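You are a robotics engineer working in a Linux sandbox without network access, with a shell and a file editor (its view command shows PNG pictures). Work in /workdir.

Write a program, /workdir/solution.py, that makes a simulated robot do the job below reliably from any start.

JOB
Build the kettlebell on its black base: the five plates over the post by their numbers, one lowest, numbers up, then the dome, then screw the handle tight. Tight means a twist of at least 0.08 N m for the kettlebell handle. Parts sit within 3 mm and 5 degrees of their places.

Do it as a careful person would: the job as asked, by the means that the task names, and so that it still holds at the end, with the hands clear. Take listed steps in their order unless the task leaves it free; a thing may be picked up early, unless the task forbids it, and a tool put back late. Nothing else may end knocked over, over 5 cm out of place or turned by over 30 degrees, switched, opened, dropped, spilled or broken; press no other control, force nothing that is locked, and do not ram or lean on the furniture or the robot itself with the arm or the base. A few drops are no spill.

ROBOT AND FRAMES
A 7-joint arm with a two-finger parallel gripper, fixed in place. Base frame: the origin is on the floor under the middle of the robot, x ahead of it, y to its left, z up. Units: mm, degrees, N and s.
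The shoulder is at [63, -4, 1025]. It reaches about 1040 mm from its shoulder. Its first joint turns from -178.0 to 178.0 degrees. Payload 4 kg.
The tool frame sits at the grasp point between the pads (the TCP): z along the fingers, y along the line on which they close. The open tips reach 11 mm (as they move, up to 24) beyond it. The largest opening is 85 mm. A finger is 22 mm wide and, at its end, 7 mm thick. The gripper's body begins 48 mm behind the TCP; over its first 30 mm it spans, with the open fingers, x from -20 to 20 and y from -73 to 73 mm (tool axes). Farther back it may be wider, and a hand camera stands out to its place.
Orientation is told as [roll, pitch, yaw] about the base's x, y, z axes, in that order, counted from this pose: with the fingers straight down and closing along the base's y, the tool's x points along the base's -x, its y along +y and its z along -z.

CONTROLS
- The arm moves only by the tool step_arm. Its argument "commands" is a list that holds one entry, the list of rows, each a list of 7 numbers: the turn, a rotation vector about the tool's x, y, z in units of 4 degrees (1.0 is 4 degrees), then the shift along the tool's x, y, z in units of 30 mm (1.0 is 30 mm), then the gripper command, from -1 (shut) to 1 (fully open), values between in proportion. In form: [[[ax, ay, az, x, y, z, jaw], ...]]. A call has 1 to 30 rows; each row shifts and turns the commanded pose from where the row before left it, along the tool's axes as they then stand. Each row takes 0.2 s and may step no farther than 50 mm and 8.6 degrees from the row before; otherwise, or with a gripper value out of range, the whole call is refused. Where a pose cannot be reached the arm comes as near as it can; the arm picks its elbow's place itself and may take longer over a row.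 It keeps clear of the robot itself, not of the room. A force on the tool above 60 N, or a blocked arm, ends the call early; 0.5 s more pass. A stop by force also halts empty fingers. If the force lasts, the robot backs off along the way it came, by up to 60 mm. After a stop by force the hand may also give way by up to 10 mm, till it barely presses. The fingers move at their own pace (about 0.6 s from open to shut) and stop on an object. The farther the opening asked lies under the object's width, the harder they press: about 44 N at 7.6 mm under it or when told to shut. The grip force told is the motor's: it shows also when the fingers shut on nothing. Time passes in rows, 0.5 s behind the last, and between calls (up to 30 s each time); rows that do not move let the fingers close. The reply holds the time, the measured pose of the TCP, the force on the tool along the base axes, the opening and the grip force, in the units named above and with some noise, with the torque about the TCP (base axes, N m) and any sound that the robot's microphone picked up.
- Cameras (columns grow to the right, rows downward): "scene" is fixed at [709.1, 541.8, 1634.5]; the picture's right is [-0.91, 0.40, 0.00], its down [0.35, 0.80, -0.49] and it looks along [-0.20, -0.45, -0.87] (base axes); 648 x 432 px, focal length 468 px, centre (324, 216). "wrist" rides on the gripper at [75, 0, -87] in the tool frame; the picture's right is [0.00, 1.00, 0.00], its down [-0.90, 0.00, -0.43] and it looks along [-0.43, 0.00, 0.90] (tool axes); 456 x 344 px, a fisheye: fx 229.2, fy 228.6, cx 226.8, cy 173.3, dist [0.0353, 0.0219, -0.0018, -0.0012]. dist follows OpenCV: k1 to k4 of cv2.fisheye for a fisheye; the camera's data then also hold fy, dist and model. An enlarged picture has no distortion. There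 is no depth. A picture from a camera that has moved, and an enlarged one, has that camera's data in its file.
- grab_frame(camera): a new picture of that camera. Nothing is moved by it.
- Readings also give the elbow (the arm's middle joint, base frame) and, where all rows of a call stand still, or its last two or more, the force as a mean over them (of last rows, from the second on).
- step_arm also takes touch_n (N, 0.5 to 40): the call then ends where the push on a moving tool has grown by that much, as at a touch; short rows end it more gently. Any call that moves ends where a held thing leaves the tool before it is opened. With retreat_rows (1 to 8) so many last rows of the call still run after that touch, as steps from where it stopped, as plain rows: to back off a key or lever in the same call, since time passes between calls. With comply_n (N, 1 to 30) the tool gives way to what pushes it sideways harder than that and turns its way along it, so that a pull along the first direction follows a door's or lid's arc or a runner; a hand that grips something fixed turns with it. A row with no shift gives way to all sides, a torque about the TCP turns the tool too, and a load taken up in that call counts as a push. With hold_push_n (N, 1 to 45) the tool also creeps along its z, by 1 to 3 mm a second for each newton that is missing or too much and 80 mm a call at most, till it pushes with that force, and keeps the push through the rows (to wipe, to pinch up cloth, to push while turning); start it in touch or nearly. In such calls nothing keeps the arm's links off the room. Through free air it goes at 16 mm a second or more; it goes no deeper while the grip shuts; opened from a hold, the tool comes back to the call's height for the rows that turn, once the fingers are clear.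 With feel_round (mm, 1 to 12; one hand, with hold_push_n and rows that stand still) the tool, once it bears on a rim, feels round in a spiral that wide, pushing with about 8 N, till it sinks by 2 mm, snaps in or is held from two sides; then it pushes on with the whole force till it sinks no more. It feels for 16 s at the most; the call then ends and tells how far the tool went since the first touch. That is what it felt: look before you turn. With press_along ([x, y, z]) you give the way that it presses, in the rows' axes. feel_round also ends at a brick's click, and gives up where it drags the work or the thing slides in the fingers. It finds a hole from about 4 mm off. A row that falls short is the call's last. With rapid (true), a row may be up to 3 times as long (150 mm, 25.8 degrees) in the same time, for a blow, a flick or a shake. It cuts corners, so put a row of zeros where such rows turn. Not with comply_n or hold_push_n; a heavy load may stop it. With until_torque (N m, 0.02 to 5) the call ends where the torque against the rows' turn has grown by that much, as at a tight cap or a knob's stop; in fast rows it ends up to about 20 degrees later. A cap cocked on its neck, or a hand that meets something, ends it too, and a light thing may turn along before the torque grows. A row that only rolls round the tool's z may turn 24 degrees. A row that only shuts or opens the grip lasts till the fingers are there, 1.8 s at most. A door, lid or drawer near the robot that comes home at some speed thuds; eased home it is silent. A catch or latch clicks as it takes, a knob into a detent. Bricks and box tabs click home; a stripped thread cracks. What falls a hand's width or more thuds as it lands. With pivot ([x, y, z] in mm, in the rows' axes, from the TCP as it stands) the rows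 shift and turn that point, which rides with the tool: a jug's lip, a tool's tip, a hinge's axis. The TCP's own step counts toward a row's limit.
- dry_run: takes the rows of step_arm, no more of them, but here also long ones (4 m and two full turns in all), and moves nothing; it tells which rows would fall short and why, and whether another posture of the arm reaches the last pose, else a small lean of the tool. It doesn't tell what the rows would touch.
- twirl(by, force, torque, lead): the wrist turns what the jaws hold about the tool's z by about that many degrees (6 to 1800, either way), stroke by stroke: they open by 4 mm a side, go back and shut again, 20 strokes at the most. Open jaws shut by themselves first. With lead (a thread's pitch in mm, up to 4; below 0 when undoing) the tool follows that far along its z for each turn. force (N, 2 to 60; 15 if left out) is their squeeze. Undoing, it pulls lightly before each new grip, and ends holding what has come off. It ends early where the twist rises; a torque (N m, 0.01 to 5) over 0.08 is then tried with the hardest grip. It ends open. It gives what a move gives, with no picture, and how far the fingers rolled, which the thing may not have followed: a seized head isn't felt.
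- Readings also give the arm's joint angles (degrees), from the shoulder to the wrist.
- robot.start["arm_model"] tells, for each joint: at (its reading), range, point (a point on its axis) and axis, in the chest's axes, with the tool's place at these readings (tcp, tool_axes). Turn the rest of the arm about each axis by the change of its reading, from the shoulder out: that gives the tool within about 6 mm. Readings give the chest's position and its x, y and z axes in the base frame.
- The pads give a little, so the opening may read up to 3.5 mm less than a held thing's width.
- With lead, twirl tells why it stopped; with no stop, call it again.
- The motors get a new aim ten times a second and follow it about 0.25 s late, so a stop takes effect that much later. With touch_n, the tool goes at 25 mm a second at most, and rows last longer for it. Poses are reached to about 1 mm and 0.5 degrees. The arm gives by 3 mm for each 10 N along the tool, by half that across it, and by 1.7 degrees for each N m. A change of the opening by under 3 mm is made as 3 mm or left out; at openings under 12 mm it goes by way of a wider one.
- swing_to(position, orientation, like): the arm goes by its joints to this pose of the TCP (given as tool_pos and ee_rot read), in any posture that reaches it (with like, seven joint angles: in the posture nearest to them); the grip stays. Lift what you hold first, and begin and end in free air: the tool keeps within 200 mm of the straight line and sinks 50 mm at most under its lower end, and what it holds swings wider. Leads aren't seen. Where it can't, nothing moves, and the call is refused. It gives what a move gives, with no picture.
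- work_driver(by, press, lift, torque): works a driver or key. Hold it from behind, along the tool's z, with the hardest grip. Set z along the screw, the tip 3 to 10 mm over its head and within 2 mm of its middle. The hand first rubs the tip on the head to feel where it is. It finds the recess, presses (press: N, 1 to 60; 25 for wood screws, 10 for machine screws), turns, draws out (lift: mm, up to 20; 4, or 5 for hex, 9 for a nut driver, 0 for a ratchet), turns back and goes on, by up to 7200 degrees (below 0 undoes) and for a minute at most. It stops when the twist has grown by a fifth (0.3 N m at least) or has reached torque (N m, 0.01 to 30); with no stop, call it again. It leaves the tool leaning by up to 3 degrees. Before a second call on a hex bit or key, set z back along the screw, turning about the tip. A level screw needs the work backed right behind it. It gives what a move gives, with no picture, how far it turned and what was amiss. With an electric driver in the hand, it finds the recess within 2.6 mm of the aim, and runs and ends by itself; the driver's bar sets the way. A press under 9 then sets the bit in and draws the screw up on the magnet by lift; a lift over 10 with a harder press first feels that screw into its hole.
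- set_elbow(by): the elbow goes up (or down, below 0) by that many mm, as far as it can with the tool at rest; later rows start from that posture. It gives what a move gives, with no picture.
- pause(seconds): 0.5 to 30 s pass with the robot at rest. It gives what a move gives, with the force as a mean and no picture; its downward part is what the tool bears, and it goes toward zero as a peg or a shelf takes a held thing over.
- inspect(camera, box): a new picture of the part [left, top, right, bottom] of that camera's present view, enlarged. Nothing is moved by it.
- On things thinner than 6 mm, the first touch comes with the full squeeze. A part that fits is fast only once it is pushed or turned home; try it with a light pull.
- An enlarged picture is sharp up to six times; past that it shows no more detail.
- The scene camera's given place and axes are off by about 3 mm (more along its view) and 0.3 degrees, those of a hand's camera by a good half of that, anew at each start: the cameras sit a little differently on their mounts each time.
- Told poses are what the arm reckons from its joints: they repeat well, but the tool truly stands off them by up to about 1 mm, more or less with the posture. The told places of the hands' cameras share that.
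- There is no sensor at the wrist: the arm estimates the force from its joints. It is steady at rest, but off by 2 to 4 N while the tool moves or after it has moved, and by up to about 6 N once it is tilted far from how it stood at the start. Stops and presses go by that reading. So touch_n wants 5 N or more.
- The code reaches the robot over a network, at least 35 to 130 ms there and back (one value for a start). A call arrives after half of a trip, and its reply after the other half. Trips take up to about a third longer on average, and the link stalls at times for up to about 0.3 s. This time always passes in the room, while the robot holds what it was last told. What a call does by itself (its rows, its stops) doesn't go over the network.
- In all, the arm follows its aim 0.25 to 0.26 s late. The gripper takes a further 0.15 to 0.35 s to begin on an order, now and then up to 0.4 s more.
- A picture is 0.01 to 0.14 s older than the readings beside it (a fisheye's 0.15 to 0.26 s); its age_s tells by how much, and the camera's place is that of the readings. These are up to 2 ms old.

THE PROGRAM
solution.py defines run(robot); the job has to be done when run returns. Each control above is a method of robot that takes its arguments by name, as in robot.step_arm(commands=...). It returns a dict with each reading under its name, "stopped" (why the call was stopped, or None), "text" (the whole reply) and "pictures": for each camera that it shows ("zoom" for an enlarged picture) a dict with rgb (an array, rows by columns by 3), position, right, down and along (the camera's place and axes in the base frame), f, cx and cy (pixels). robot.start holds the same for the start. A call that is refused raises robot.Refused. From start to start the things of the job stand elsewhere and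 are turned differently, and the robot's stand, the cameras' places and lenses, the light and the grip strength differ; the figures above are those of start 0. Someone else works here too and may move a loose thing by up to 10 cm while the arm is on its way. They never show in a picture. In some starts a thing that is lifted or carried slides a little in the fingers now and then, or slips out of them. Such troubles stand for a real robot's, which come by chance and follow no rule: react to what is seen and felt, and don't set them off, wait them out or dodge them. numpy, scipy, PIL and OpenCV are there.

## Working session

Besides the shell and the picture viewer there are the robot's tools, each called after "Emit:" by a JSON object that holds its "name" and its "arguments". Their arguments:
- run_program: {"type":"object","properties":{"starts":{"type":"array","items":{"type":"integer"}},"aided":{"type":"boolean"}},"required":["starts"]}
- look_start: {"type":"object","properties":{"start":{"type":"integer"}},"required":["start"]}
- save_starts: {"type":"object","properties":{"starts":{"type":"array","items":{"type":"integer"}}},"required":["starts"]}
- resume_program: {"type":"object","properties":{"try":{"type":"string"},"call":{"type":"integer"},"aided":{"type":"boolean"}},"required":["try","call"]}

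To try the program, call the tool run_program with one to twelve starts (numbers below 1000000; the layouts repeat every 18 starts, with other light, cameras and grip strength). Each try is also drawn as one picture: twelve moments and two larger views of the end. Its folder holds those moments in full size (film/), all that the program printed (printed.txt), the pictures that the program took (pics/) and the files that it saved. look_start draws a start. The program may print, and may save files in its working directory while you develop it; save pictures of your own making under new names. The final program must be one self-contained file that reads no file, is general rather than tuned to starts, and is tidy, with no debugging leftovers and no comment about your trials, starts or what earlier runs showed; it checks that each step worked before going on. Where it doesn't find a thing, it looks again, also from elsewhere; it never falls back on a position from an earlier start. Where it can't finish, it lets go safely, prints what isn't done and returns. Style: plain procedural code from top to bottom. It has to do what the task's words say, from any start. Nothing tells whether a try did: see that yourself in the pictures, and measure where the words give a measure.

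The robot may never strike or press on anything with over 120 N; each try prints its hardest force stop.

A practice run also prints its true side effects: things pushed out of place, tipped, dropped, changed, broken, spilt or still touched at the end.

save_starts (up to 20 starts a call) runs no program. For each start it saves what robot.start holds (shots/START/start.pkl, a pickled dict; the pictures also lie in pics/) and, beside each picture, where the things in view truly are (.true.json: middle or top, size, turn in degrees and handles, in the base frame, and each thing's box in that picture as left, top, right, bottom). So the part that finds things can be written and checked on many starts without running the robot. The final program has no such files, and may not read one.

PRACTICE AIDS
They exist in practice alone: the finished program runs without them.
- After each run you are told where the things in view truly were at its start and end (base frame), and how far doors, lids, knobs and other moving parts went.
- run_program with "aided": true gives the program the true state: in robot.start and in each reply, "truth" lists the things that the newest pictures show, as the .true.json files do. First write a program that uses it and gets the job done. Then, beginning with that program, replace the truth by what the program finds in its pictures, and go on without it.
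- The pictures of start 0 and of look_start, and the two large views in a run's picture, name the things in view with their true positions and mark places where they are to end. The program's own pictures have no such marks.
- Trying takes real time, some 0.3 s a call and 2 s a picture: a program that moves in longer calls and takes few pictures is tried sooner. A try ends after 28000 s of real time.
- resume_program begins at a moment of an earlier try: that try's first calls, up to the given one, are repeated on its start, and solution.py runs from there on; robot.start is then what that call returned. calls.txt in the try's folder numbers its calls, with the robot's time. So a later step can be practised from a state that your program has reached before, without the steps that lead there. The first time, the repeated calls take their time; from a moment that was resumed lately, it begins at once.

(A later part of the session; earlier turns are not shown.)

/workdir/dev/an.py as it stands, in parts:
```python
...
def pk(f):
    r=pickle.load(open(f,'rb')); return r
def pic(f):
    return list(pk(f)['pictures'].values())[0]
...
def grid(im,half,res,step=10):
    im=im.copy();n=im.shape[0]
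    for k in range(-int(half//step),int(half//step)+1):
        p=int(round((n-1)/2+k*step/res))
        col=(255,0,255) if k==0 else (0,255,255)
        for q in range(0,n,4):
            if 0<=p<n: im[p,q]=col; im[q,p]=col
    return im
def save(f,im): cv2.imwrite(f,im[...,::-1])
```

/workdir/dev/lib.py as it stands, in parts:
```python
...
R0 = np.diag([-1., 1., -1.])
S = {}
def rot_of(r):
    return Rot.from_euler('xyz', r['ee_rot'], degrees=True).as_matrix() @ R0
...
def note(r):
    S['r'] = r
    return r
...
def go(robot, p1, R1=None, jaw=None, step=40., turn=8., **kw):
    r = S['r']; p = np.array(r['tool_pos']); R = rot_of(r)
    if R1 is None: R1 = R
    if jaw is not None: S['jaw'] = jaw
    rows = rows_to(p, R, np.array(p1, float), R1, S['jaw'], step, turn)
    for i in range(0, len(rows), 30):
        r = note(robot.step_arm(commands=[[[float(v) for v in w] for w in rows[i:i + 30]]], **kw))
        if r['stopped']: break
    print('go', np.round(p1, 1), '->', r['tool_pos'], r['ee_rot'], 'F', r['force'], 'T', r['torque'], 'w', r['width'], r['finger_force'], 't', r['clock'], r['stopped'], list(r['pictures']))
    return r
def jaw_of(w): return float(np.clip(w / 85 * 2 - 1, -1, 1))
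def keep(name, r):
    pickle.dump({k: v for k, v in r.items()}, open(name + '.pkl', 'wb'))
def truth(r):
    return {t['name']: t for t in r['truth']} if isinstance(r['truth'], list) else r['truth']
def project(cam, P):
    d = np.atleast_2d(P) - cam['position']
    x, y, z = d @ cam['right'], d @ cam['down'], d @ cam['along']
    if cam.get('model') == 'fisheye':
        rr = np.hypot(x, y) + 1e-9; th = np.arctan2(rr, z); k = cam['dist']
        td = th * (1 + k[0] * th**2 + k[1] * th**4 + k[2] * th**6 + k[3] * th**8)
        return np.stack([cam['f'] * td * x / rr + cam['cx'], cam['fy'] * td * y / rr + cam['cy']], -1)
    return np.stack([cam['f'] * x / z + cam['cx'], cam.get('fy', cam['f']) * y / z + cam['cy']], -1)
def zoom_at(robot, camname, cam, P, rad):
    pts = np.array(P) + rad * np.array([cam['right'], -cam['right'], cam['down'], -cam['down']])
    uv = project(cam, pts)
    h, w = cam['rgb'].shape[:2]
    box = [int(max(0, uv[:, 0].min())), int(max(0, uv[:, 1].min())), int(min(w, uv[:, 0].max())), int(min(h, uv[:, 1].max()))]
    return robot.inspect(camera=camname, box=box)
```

View /tmp/a.png

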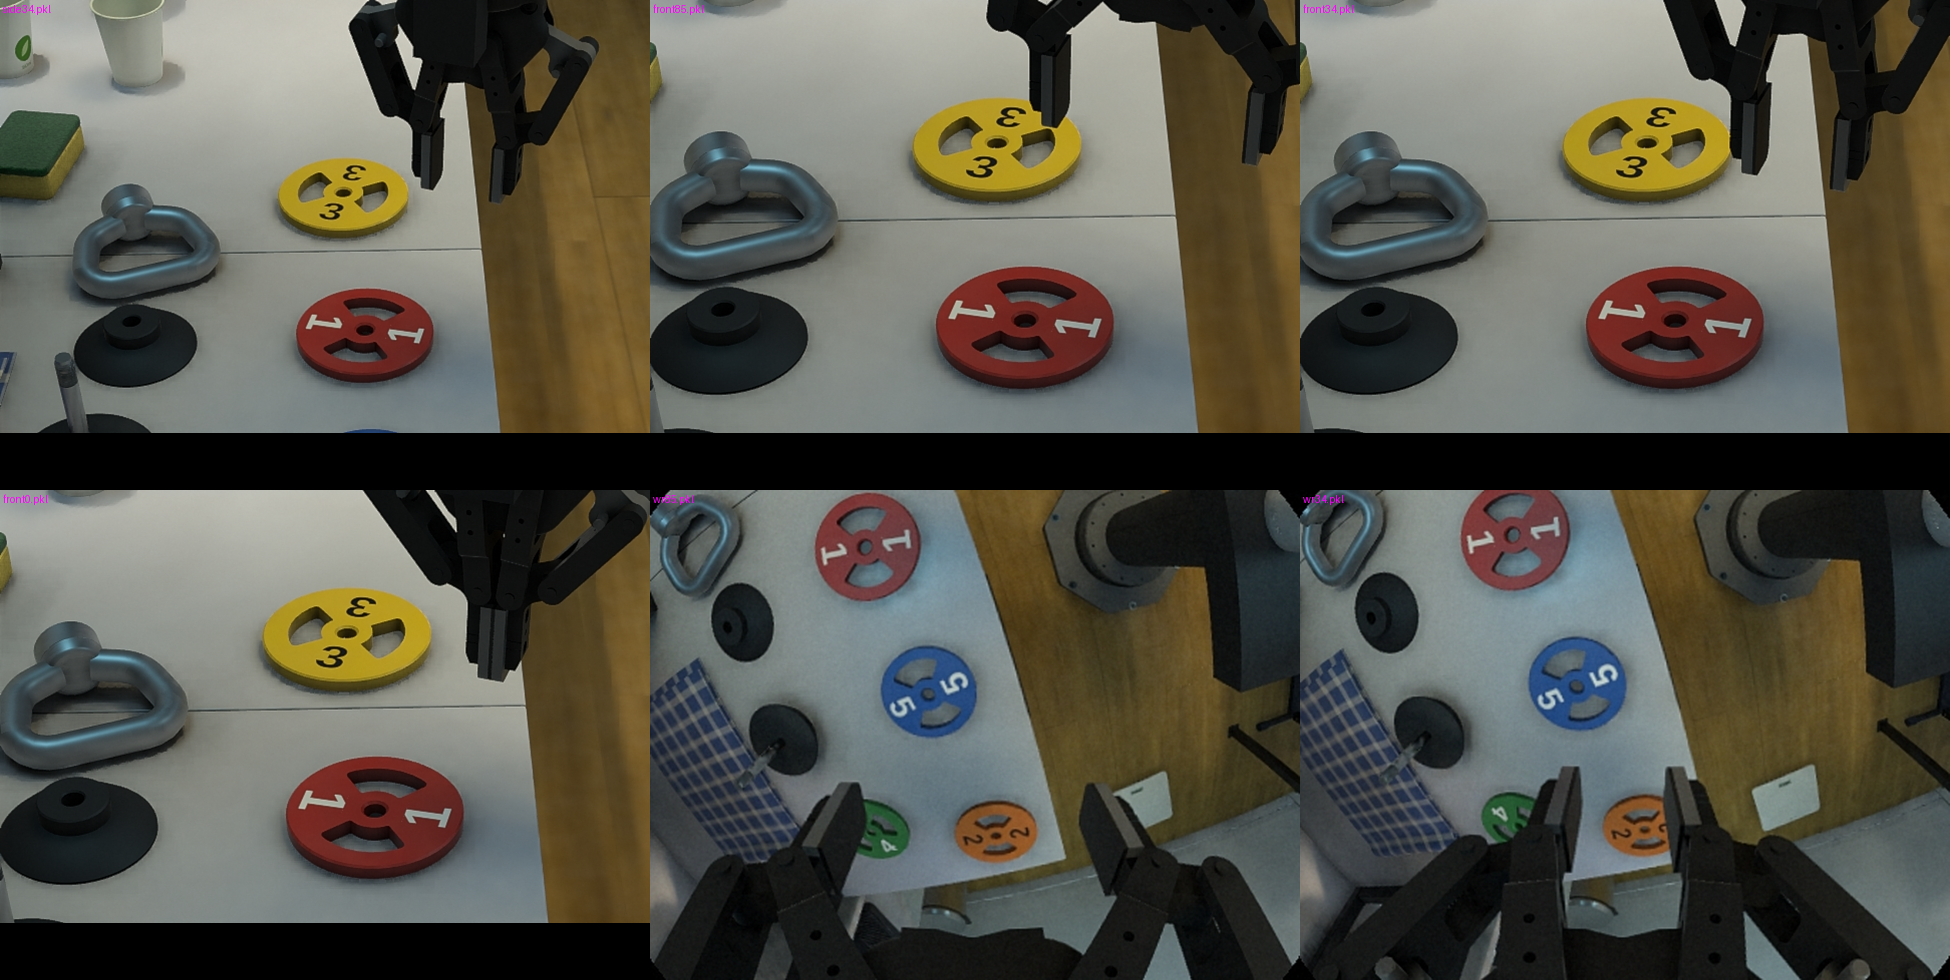

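```bash
cd /workdir; cat >> dev/lib.py <<'EOF'
def axes(head, lean=0., lean_dir=None):
    """head: direction of the camera from the tool axis; lean: fingers lean toward lean_dir"""
    if lean_dir is None: lean_dir = head
    a = np.radians(lean_dir)
    return Rot.from_rotvec(np.radians(lean) * np.array([np.sin(a), -np.cos(a), 0])).as_matrix() @ Rot.from_euler('z', head - 180, degrees=True).as_matrix() @ R0
def euler(R): return [float(v) for v in Rot.from_matrix(R @ R0).as_euler('xyz', degrees=True)]
def show(tag, r):
    print(tag, r['tool_pos'], r['ee_rot'], 'F', r['force'], 'T', r['torque'], 'w', r['width'], r['finger_force'], 't', r['clock'], r['stopped'], r['joint angles'])
def home(robot, p, R):
    az = float(np.degrees(np.arctan2(p[1], p[0] - 60)))
    r = note(robot.swing_to(position=[float(v) for v in p], orientation=euler(R), like=[az, 20, 0, 85, 0, 75, 0])); show('home', r)
    return r
EOF
sed -i "s/r\['stopped'\], list(r\['pictures'\]))/r['stopped'], r['joint angles'])/" dev/lib.py
cat > dev/p2.py <<'EOF'
def run(robot):
    note(robot.start); S['jaw'] = 1
    sc = robot.start['pictures']['scene']
    p = np.array([560., 100, 900])
    v = p - sc['position']; az = np.degrees(np.arctan2(v[1], v[0])); el = np.degrees(np.arcsin(-v[2] / np.linalg.norm(v)))
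    print(az, el)
    r = home(robot, [480, 100, 1020], axes(10)); print(r['text'])
    r = go(robot, p, axes(0))
    for w in (34,):
        R = axes(0, el, 90 * np.sign(-v[1]))
        r = go(robot, p, R, jaw_of(w)); r = note(robot.pause(seconds=1))
        keep(f'side{w}', zoom_at(robot, 'scene', sc, p - R[:, 2] * 90, 150)); keep(f'side{w}_r', r)
    r = go(robot, p, axes(0))
    r = go(robot, p, axes(-90))
    for w in (85, 50, 34, 0):
        R = axes(-90, el, 90 * np.sign(-v[1]))
        r = go(robot, p, R, jaw_of(w)); r = note(robot.pause(seconds=1)); print(r['width'], r['finger_force'])
        keep(f'front{w}', zoom_at(robot, 'scene', sc, p - R[:, 2] * 50, 100)); keep(f'front{w}_r', r)
    r = go(robot, p, axes(0))
    r = go(robot, [500, -200, 900], axes(0))
    r = go(robot, [500, 300, 900], axes(0))
    r = go(robot, [500, 300, 900], axes(90, 30))
    r = go(robot, [500, 300, 900], axes(170, 30))
    r = go(robot, [500, 300, 900], axes(90, 0))
    r = go(robot, [500, 100, 900], axes(0, 0))
EOF
cat dev/lib.py dev/p2.py > solution.py
```

```text
(no output)
```

Emit:
{"name": "run_program", "arguments": {"starts": [14]}}

```text
start 14: the program ran to its end; ended at 50 s after 26 calls; force stops 0; side effects: none; picture: runs/005_start14/film.png
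truly, at the start (base frame, mm): kettlebell base middle [730.0, 87.0, 816.0], turned 121.0 degrees; red weight plate middle [546.0, -64.0, 765.0], turned -104.0 degrees; orange weight plate middle [532.0, 307.0, 765.0], turned -97.0 degrees; yellow weight plate middle [565.0, -252.0, 765.0], turned -17.0 degrees; green weight plate middle [696.0, 255.0, 765.0], turned 21.0 degrees; blue weight plate middle [542.0, 96.0, 765.0], turned -84.0 degrees; kettlebell dome middle [719.0, -59.0, 773.0], turned -10.0 degrees; kettlebell handle middle [726.0, -170.0, 776.0], turned -160.0 degrees
truly, at the end (base frame, mm): kettlebell base middle [730.0, 87.0, 816.0], turned 121.0 degrees; red weight plate middle [546.0, -64.0, 765.0], turned -104.0 degrees; orange weight plate middle [532.0, 307.0, 765.0], turned -97.0 degrees; yellow weight plate middle [565.0, -252.0, 765.0], turned -17.0 degrees; green weight plate middle [696.0, 255.0, 765.0], turned 21.0 degrees; blue weight plate middle [542.0, 96.0, 765.0], turned -84.0 degrees; kettlebell dome middle [719.0, -59.0, 773.0], turned -10.0 degrees; kettlebell handle middle [726.0, -170.0, 776.0], turned -160.0 degrees; top left drawer unit drawer middle [689.0, 100.0, 648.0], slid to 0.0 (shut 0.0, open 455.0); tea towel middle [921.0, 113.0, 763.0], its own corners [[807.0, -54.0, 761.0], [811.0, -53.0, 763.0], [810.0, -46.0, 764.0], [810.0, -41.0, 766.0]], 26% lying open
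truly, parts that move: top left drawer unit drawer slides from 0 (shut) to 455 (open) mm: 0 at the start, 0 to 0 on the way, 0 at the end; second left drawer unit drawer slides from 0 (shut) to 455 (open) mm: 0 at the start, 0 to 0 on the way, 0 at the end
, -0.05] w 85.1 0.0 t 9.5 None [11.4, 34.7, 0.4, 86.0, -0.1, 59.3, -11.1]
go [560. 100. 900.] -> [558.9, 99.8, 900.2] [-38.9, -0.1, -180.0] F [0.8, -1.5, 1.0] T [0.16, 0.04, 0.08] w 34.6 0.0 t 11.2 None [-22.7, 42.0, -19.5, 90.4, -30.3, 58.8, 25.4]
go [560. 100. 900.] -> [560.0, 100.7, 900.2] [-0.3, 0.1, 179.8] F [-1.0, 0.2, -0.3] T [-0.09, -0.1, -0.07] w 34.6 0.1 t 14.4 None [11.3, 34.7, 0.4, 86.2, -0.5, 59.0, -10.9]
go [560. 100. 900.] -> [560.5, 99.9, 899.9] [-0.1, 0.1, 90.3] F [0.8, -2.1, 1.8] T [0.32, 0.17, -0.13] w 34.6 0.0 t 17.4 None [25.6, 35.8, 23.6, 86.6, -15.5, 60.7, -88.0]
go [560. 100. 900.] -> [559.2, 98.7, 899.8] [0.1, -38.4, 89.7] F [0.3, -0.9, -1.8] T [0.17, 0.08, 0.1] w 84.8 0.0 t 19.1 None [-7.0, 39.8, 6.0, 91.2, -45.8, 66.9, -52.9]
84.8 0.0
go [560. 100. 900.] -> [560.3, 100.6, 900.1] [0.1, -38.9, 90.2] F [1.1, -0.9, 0.5] T [0.02, -0.17, 0.09] w 49.9 0.1 t 22.0 None [-7.2, 40.2, 5.7, 90.7, -45.9, 67.5, -52.6]
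49.9 0.0
go [560. 100. 900.] -> [560.2, 99.9, 900.1] [0.1, -38.9, 90.2] F [0.8, -1.1, -0.1] T [-0.09, -0.08, -0.03] w 33.9 0.2 t 24.9 None [-7.3, 40.2, 5.7, 90.7, -45.9, 67.6, -52.5]
33.9 0.0
go [560. 100. 900.] -> [560.1, 99.9, 900.2] [0.1, -38.9, 89.7] F [0.5, -1.3, 1.2] T [-0.05, 0.11, 0.03] w 0.0 28.0 t 27.8 None [-7.3, 40.0, 5.8, 91.1, -46.1, 67.2, -52.6]
0.0 27.8
go [560. 100. 900.] -> [559.9, 100.1, 900.6] [-0.1, 0.2, 180.0] F [1.1, -0.9, 0.4] T [-0.01, 0.09, -0.12] w 0.0 28.0 t 32.7 None [11.9, 34.6, 1.3, 86.3, -0.9, 59.0, -10.4]
go [ 500 -200  900] -> [499.6, -200.1, 899.1] [-0.3, 0.2, 180.0] F [0.9, 0.6, 0.1] T [-0.07, 0.1, -0.02] w 0.0 28.2 t 34.9 None [-23.0, 31.6, 2.8, 92.0, -2.1, 56.4, 26.5]
go [500 300 900] -> [499.7, 300.8, 898.1] [0.2, -0.4, 179.8] F [0.3, -2.5, 0.2] T [0.5, -0.02, -0.02] w 0.0 27.2 t 38.0 None [33.9, 37.9, -0.6, 80.4, 0.3, 62.1, -34.7]
go [500 300 900] -> [499.9, 299.8, 901.4] [0.3, 30.1, -89.7] F [1.9, 0.6, 0.7] T [-0.06, 0.24, 0.23] w 0.0 27.2 t 41.0 None [-10.8, 42.0, -46.8, 97.8, 3.4, 37.0, 63.7]
go [500 300 900] -> [500.2, 298.8, 898.9] [0.0, 30.5, -10.0] F [0.7, -0.4, 1.0] T [0.17, 0.0, -0.01] w 0.0 27.7 t 43.8 None [7.8, 66.3, -55.3, 48.2, 24.1, 100.3, 123.3]
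go [500 300 900] -> [500.6, 299.8, 900.1] [0.4, 0.0, -90.1] F [-0.7, -0.9, 0.4] T [0.26, -0.33, 0.03] w 0.0 27.9 t 46.5 None [17.3, 41.1, -30.3, 80.4, 22.0, 64.0, 38.9]
go [500 100 900] -> [499.3, 99.7, 901.3] [-0.1, 0.1, 179.9] F [0.5, 1.3, 2.6] T [-0.18, -0.03, -0.11] w 0.0 28.2 t 49.5 None [7.3, 28.2, -7.6, 98.3, 4.3, 53.7, -16.7]
```

```bash
cd /workdir/runs/005_start14; head -18 printed.txt | cut -c1-300; cat > /tmp/m.py <<'EOF'
import sys; sys.path.insert(0,'/workdir/dev')
from an import *
D='/workdir/runs/005_start14/'
def toolview(f,ax,off,cz,half,res):
    cam=pic(D+f+'.pkl'); r=pk(D+f+'_r.pkl'); R=rot_of(r); p=np.array(r['tool_pos'])
    n=int(2*half/res); a=(np.arange(n)-(n-1)/2)*res
    U,V=np.meshgrid(a,a+cz)
    P=p+U.reshape(-1,1)*R[:,ax]+V.reshape(-1,1)*R[:,2]+off*R[:,1-ax]
    uv=project(cam,P).astype(np.float32)
    im=cv2.remap(cam['rgb'],uv[:,0].reshape(n,n),uv[:,1].reshape(n,n),cv2.INTER_CUBIC)
    im=(255*(im/255.)**0.5).astype(np.uint8)
    return grid(im,half,res,20)
a=toolview('side34',0,0,-100,140,0.3111)
b=toolview('front34',1,0,-40,90,0.2); c=toolview('front85',1,0,-40,90,0.2); d=toolview('front50',1,0,-40,90,0.2)
print(a.shape,b.shape)
save('/tmp/a.png',np.vstack([np.hstack([a,b]),np.hstack([c,d])]))
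EOF
python3 /tmp/m.py
```

```text
-86.71228597804559 38.82569587010191
home [480.4, 100.1, 1019.7] [0.0, 0.0, -170.0] F [1.3, 0.6, 3.6] T [-0.05, 0.2, 0.06] w 85.1 0.0 t 8.1 None [11.3, 18.4, -2.6, 89.1, 0.8, 72.5, -4.0]
clock: 8.1
tool_pos: [480.4, 100.1, 1019.7]
ee_rot: [0.0, 0.0, -170.0]
force: [1.3, 0.6, 3.6]
torque: [-0.05, 0.2, 0.06]
width: 85.1
finger_force: 0.0
joint angles: [11.3, 18.4, -2.6, 89.1, 0.8, 72.5, -4.0]
elbow: [190.9, 20.9, 1424.1]
chest position: [-0.1, -0.2, 1024.9]
chest axes: [[1.0, 0.0, 0.0], [0.0, 1.0, 0.0], [0.0, 0.0, 1.0]]
go [560. 100. 900.] -> [560.3, 99.7, 900.4] [0.1, 0.0, 180.0] F [0.0, 0.6, 1.6] T [0.01, -0.04, -0.05] w 85.1 0.0 t 9.5 None [11.4, 34.7, 0.4, 86.0, -0.1, 59.3, -11.1]
go [560. 100. 900.] -> [558.9, 99.8, 900.2] [-38.9, -0.1, -180.0] F [0.8, -1.5, 1.0] T [0.16, 0.04, 0.08] w 34.6 0.0 t 11.2 None [-22.7, 42.0, -19.5, 90.4, -30.3, 58.8, 25.4]
go [560. 100. 900.] -> [560.0, 100.7, 900.2] [-0.3, 0.1, 179.8] F [-1.0, 0.2, -0.3] T [-0.09, -0.1, -0.07] w 34.6 0.1 t 14.4 None [11.3, 34.7, 0.4, 86.2, -0.5, 59.0, -10.9]
go [560. 100. 900.] -> [560.5, 99.9, 899.9] [-0.1, 0.1, 90.3] F [0.8, -2.1, 1.8] T [0.32, 0.17, -0.13] w 34.6 0.0 t 17.4 None [25.6, 35.8, 23.6, 86.6, -15.5, 60.7, -88.0]
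go [560. 100. 900.] -> [559.2, 98.7, 899.8] [0.1, -38.4, 89.7] F [0.3, -0.9, -1.8] T [0.17, 0.08, 0.1] w 84.8 0.0 t 19.1 None [-7.0, 39.8, 6.0, 91.2, -45.8, 66.9, -52.9]
(900, 900, 3) (900, 900, 3)
```

View /tmp/a.png

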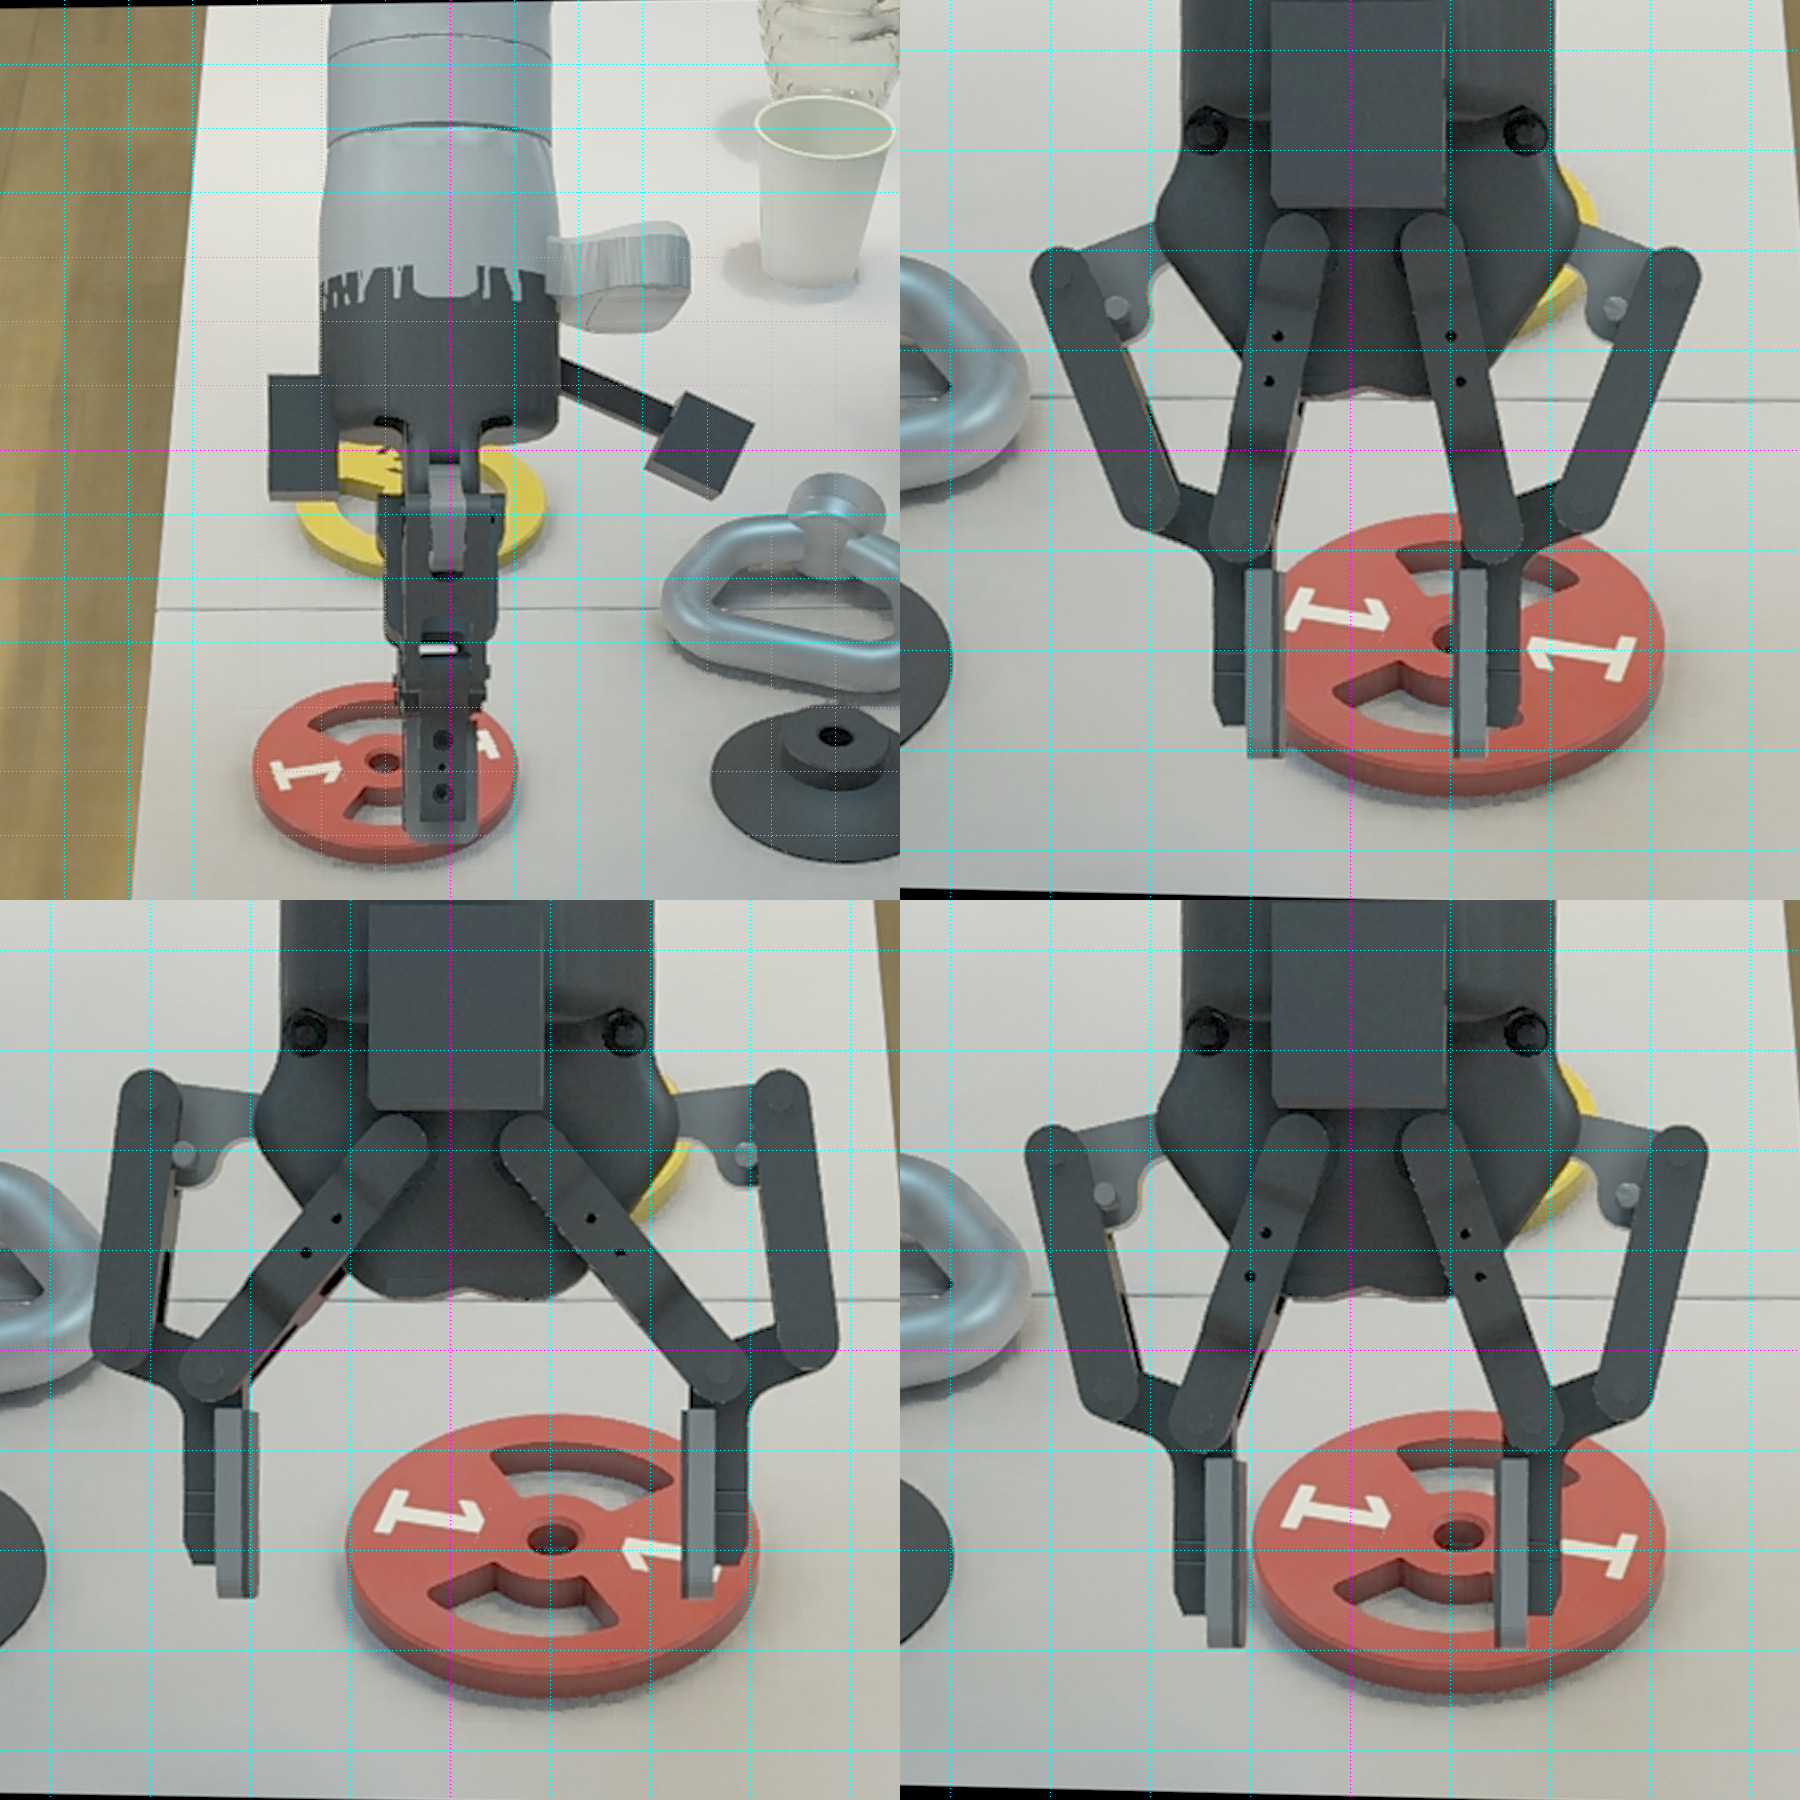

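```bash
cd /workdir; cat >> dev/lib.py <<'EOF'
def wrap(a): return (a + 180) % 360 - 180
def split(R):
    """heading and lean vector of tool axes"""
    z = R[:, 2]
    lean = np.degrees(np.arccos(np.clip(-z[2], -1, 1))); d = np.degrees(np.arctan2(z[1], z[0]))
    x = (axes(0, lean, d) @ axes(0).T).T @ R[:, 0]
    return np.degrees(np.arctan2(x[1], x[0])), lean * np.array([np.cos(np.radians(d)), np.sin(np.radians(d))])
def join(h, lv): return axes(h, np.hypot(*lv), np.degrees(np.arctan2(lv[1], lv[0])))
def azim(p): return np.degrees(np.arctan2(p[1], p[0] - 60))
def mv(robot, p1, R1=None, jaw=None, step=40., turn=8., tag='mv', **kw):
    if 'p' not in S: S['p'], S['R'] = np.array(S['r']['tool_pos']), rot_of(S['r'])
    p, R = S['p'], S['R']; p1 = np.array(p1, float)
    if R1 is None: R1 = R
    if jaw is not None: S['jaw'] = jaw_of(jaw)
    h0, l0 = split(R); h1, l1 = split(R1)
    h0 = azim(p) + wrap(h0 - azim(p)); h1 = azim(p1) + wrap(h1 - azim(p1))
    n = int(max(1, np.ceil(np.linalg.norm(p1 - p) / step), np.ceil((abs(h1 - h0) + np.linalg.norm(l1 - l0)) / turn)))
    rows = []; Ri = R
    for i in range(1, n + 1):
        Rn = join(h0 + (h1 - h0) * i / n, l0 + (l1 - l0) * i / n)
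        rows.append([*(np.degrees(Rot.from_matrix(Ri.T @ Rn).as_rotvec()) / 4), *(Ri.T @ (p1 - p) / n / 30), S['jaw']]); Ri = Rn
    for i in range(0, len(rows), 30):
        r = note(robot.step_arm(commands=[[[float(v) for v in w] for w in rows[i:i + 30]]], **kw))
        if r['stopped']: break
    S['p'], S['R'] = p1, R1
    if r['stopped'] or np.linalg.norm(r['tool_pos'] - p1) > 6: S['p'], S['R'] = np.array(r['tool_pos']), rot_of(r)
    show(tag + ' ' + str(np.round(p1, 1)), r)
    extra = [l for l in r['text'].split('\n') if l.split(':')[0] not in ('clock', 'tool_pos', 'ee_rot', 'force', 'torque', 'width', 'finger_force', 'joint angles', 'elbow', 'chest position', 'chest axes', 'mean force')]
    if extra: print('    ', extra)
    return r
def tr(robot, name):
    r = robot.grab_frame(camera='scene')
    t = truth(r)[name]; print('   truth', t['name'], t['centre'], t.get('yaw'), t.get('tilt'))
    return t
def snap(robot, name, P, rad=90):
    keep(name, zoom_at(robot, 'scene', S['sc'], P, rad))
EOF
cat > dev/p3.py <<'EOF'
def run(robot):
    note(robot.start); S['jaw'] = 1; S['sc'] = robot.start['pictures']['scene']
    T = truth(robot.start)
    home(robot, [480, 100, 1020], axes(10))
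    b = np.array(T['kettlebell base']['centre'])
    for k, col in enumerate(['red', 'orange', 'yellow', 'green', 'blue']):
        t = T[col + ' weight plate']; c = np.array(t['centre'])
        h = azim(c) + (t['yaw'] + 90 - azim(c) + 90) % 180 - 90
        R = axes(h, 28)
        g = np.array([-4, 0, 23.])
        at = lambda xy, z, R: np.array([xy[0], xy[1], z]) - R @ g
        mv(robot, at(c, 900, R), R, 44)
        mv(robot, at(c, 778, R), R)
        if k == 0: keep('above', robot.grab_frame(camera='wrist'))
        r = mv(robot, at(c, 755, R), R, step=2, touch_n=6, tag='touch')
        zt = (np.array(r['tool_pos']) + rot_of(r) @ g)[2]; print('zt', zt)
        mv(robot, at(c, zt + 2.5, R), R)
        mv(robot, S['p'], jaw=0, tag='close')
        if k == 0: snap(robot, 'grip', c)
        mv(robot, at(c, 800, R), R, step=10)
        note(robot.pause(seconds=1)); show('pause', S['r'])
        tr(robot, col + ' weight plate')
        mv(robot, at(c, 895, R), R)
        R = axes(azim(b), 28)
        mv(robot, at(b, 895, R), R)
        mv(robot, at(b, 883, R), R)
        tr(robot, col + ' weight plate')
        gr = robot.grab_frame(camera='wrist'); keep(f'over{k}', gr)
        keep(f'overz{k}', zoom_at(robot, 'wrist', gr['pictures']['wrist'], [b[0], b[1], 885], 60))
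        r = mv(robot, at(b, 865, R), R, step=2, touch_n=6, tag='enter')
        if not r['stopped']:
            r = mv(robot, at(b, 778 + 10 * k, R), R, step=4, touch_n=6, tag='seat')
        print('z', (np.array(r['tool_pos']) + rot_of(r) @ g))
        snap(robot, f'seat{k}', b + [0, 0, 20])
        mv(robot, S['p'] + [0, 0, 1.0])
        mv(robot, S['p'], jaw=44, tag='open')
        mv(robot, at(b, 900, R), R)
        tr(robot, col + ' weight plate'); b = np.array(tr(robot, 'kettlebell base')['centre'])
EOF
cat dev/lib.py dev/p3.py > solution.py
```

```text
(no output)
```

Emit:
{"name": "run_program", "arguments": {"starts": [3], "aided": true}}

```text
start 3: the program ran to its end; ended at 144 s after 113 calls; force stops 0; side effects: none; picture: runs/006_start3/film.png
truly, at the start (base frame, mm): kettlebell base middle [668.0, 101.0, 816.0], turned -64.0 degrees; red weight plate middle [518.0, -20.0, 765.0], turned 98.0 degrees; orange weight plate middle [498.0, 305.0, 765.0], turned -142.0 degrees; yellow weight plate middle [498.0, -235.0, 765.0], turned -75.0 degrees; green weight plate middle [664.0, 260.0, 765.0], turned -118.0 degrees; blue weight plate middle [460.0, 117.0, 765.0], turned 81.0 degrees; kettlebell dome middle [695.0, -50.0, 773.0], turned -74.0 degrees; kettlebell handle middle [659.0, -238.0, 776.0], turned 160.0 degrees
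truly, at the end (base frame, mm): kettlebell base middle [668.0, 101.0, 816.0], turned -64.0 degrees; red weight plate middle [669.0, 101.0, 787.0], turned 99.0 degrees; orange weight plate middle [668.0, 101.0, 797.0], turned -81.0 degrees; yellow weight plate middle [668.0, 101.0, 807.0], turned -80.0 degrees; green weight plate middle [668.0, 101.0, 817.0], turned -81.0 degrees; blue weight plate middle [669.0, 102.0, 827.0], turned 100.0 degrees; kettlebell dome middle [695.0, -50.0, 773.0], turned -74.0 degrees; kettlebell handle middle [659.0, -238.0, 776.0], turned 160.0 degrees; tea towel middle [871.0, 113.0, 763.0], its own corners [[757.0, -54.0, 761.0], [761.0, -53.0, 763.0], [760.0, -46.0, 764.0], [760.0, -41.0, 766.0]], 26% lying open; top left drawer unit drawer middle [639.0, 100.0, 648.0], slid to 0.0 (shut 0.0, open 455.0); second left drawer unit drawer middle [639.0, 100.0, 519.0], slid to 0.0 (shut 0.0, open 455.0); glass storage jar middle [933.0, 262.0, 1242.0], turned 3.0 degrees
truly, parts that move: top left drawer unit drawer slides from 0 (shut) to 455 (open) mm: 0 at the start, 0 to 0 on the way, 0 at the end; second left drawer unit drawer slides from 0 (shut) to 455 (open) mm: 0 at the start, 0 to 0 on the way, 0 at the end; third left drawer unit drawer slides from 0 (shut) to 455 (open) mm: 0 at the start, 0 to 0 on the way, 0 at the end
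 truth blue weight plate [460.0, 116.0, 800.0] 81.0 0
mv [452.8 118.1 917.2] [452.4, 119.0, 917.2] [0.2, 27.9, 171.3] F [1.0, 1.5, -4.1] T [-0.18, -0.03, -0.12] w 34.0 24.8 t 131.5 None [68.7, 15.1, 47.7, 130.1, 13.6, 16.4, -45.3]
     ["joints allow a turn about the tool's z of: [210.0, -260.0]"]
mv [660.8  99.8 917.2] [661.0, 100.6, 916.9] [0.5, 28.0, -170.3] F [-1.2, 1.7, -2.8] T [-0.22, -0.08, -0.14] w 34.0 24.8 t 133.5 None [12.2, 31.0, 3.8, 97.4, -3.9, 23.6, 3.3]
     ["joints allow a turn about the tool's z of: [230.0, -230.0]"]
mv [660.8  99.8 905.2] [659.9, 101.0, 904.6] [0.6, 27.9, -170.3] F [1.0, 2.0, -1.9] T [-0.31, 0.27, -0.02] w 34.0 24.8 t 134.5 None [12.2, 32.0, 3.7, 98.3, -4.0, 21.8, 3.3]
     ["joints allow a turn about the tool's z of: [230.0, -230.0]"]
   truth blue weight plate [667.0, 102.0, 882.0] 100.0 0
enter [660.8  99.8 887.2] [660.9, 100.7, 887.0] [0.6, 28.0, -170.3] F [-0.9, 2.1, -0.7] T [-0.32, 0.08, 0.01] w 34.0 25.0 t 137.2 None [11.8, 33.7, 3.3, 99.3, -4.1, 19.1, 3.6]
     ["joints allow a turn about the tool's z of: [230.0, -230.0]"]
seat [660.8  99.8 840.2] [661.4, 101.1, 849.6] [0.4, 28.0, -170.3] F [-0.1, 1.7, -0.3] T [-0.45, 0.24, 0.03] w 34.0 24.6 t 140.2 stopped in row 12: the force on the tool changed by as much as was asked; the commanded pose now lies on the row's line, as far along as the tool got [11.1, 37.5, 2.3, 101.1, -4.4, 13.5, 3.9]
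     ["joints allow a turn about the tool's z of: [240.0, -230.0]", "stopped in row 12: the force on the tool changed by as much as was asked; the commanded pose now lies on the row's line, as far along as the tool got"]
z [668.58897098 102.16593545 827.414814  ]
mv [661.4 101.1 850.6] [661.4, 101.1, 849.9] [0.4, 28.0, -170.3] F [0.2, 2.1, -1.6] T [-0.47, 0.26, 0.05] w 34.0 25.2 t 141.2 None [11.1, 37.4, 2.3, 101.0, -4.4, 13.6, 3.9]
     ["joints allow a turn about the tool's z of: [240.0, -230.0]"]
open [661.4 101.1 850.6] [661.9, 100.9, 851.1] [0.4, 28.0, -170.3] F [0.4, 1.8, 0.7] T [-0.31, 0.02, 0.03] w 44.8 0.1 t 142.4 None [11.1, 37.4, 2.3, 100.9, -4.4, 13.8, 3.9]
     ["joints allow a turn about the tool's z of: [240.0, -230.0]"]
mv [660.8  99.8 922.2] [661.7, 99.5, 922.5] [0.0, 28.1, -170.6] F [0.5, 1.2, 1.3] T [-0.34, 0.15, 0.03] w 44.4 0.3 t 143.6 None [11.2, 30.6, 2.9, 96.9, -3.9, 24.4, 3.5]
     ["joints allow a turn about the tool's z of: [230.0, -230.0]"]
   truth blue weight plate [669.0, 102.0, 827.0] 100.0 0
   truth kettlebell base [668.0, 101.0, 816.0] -64.0 0
```

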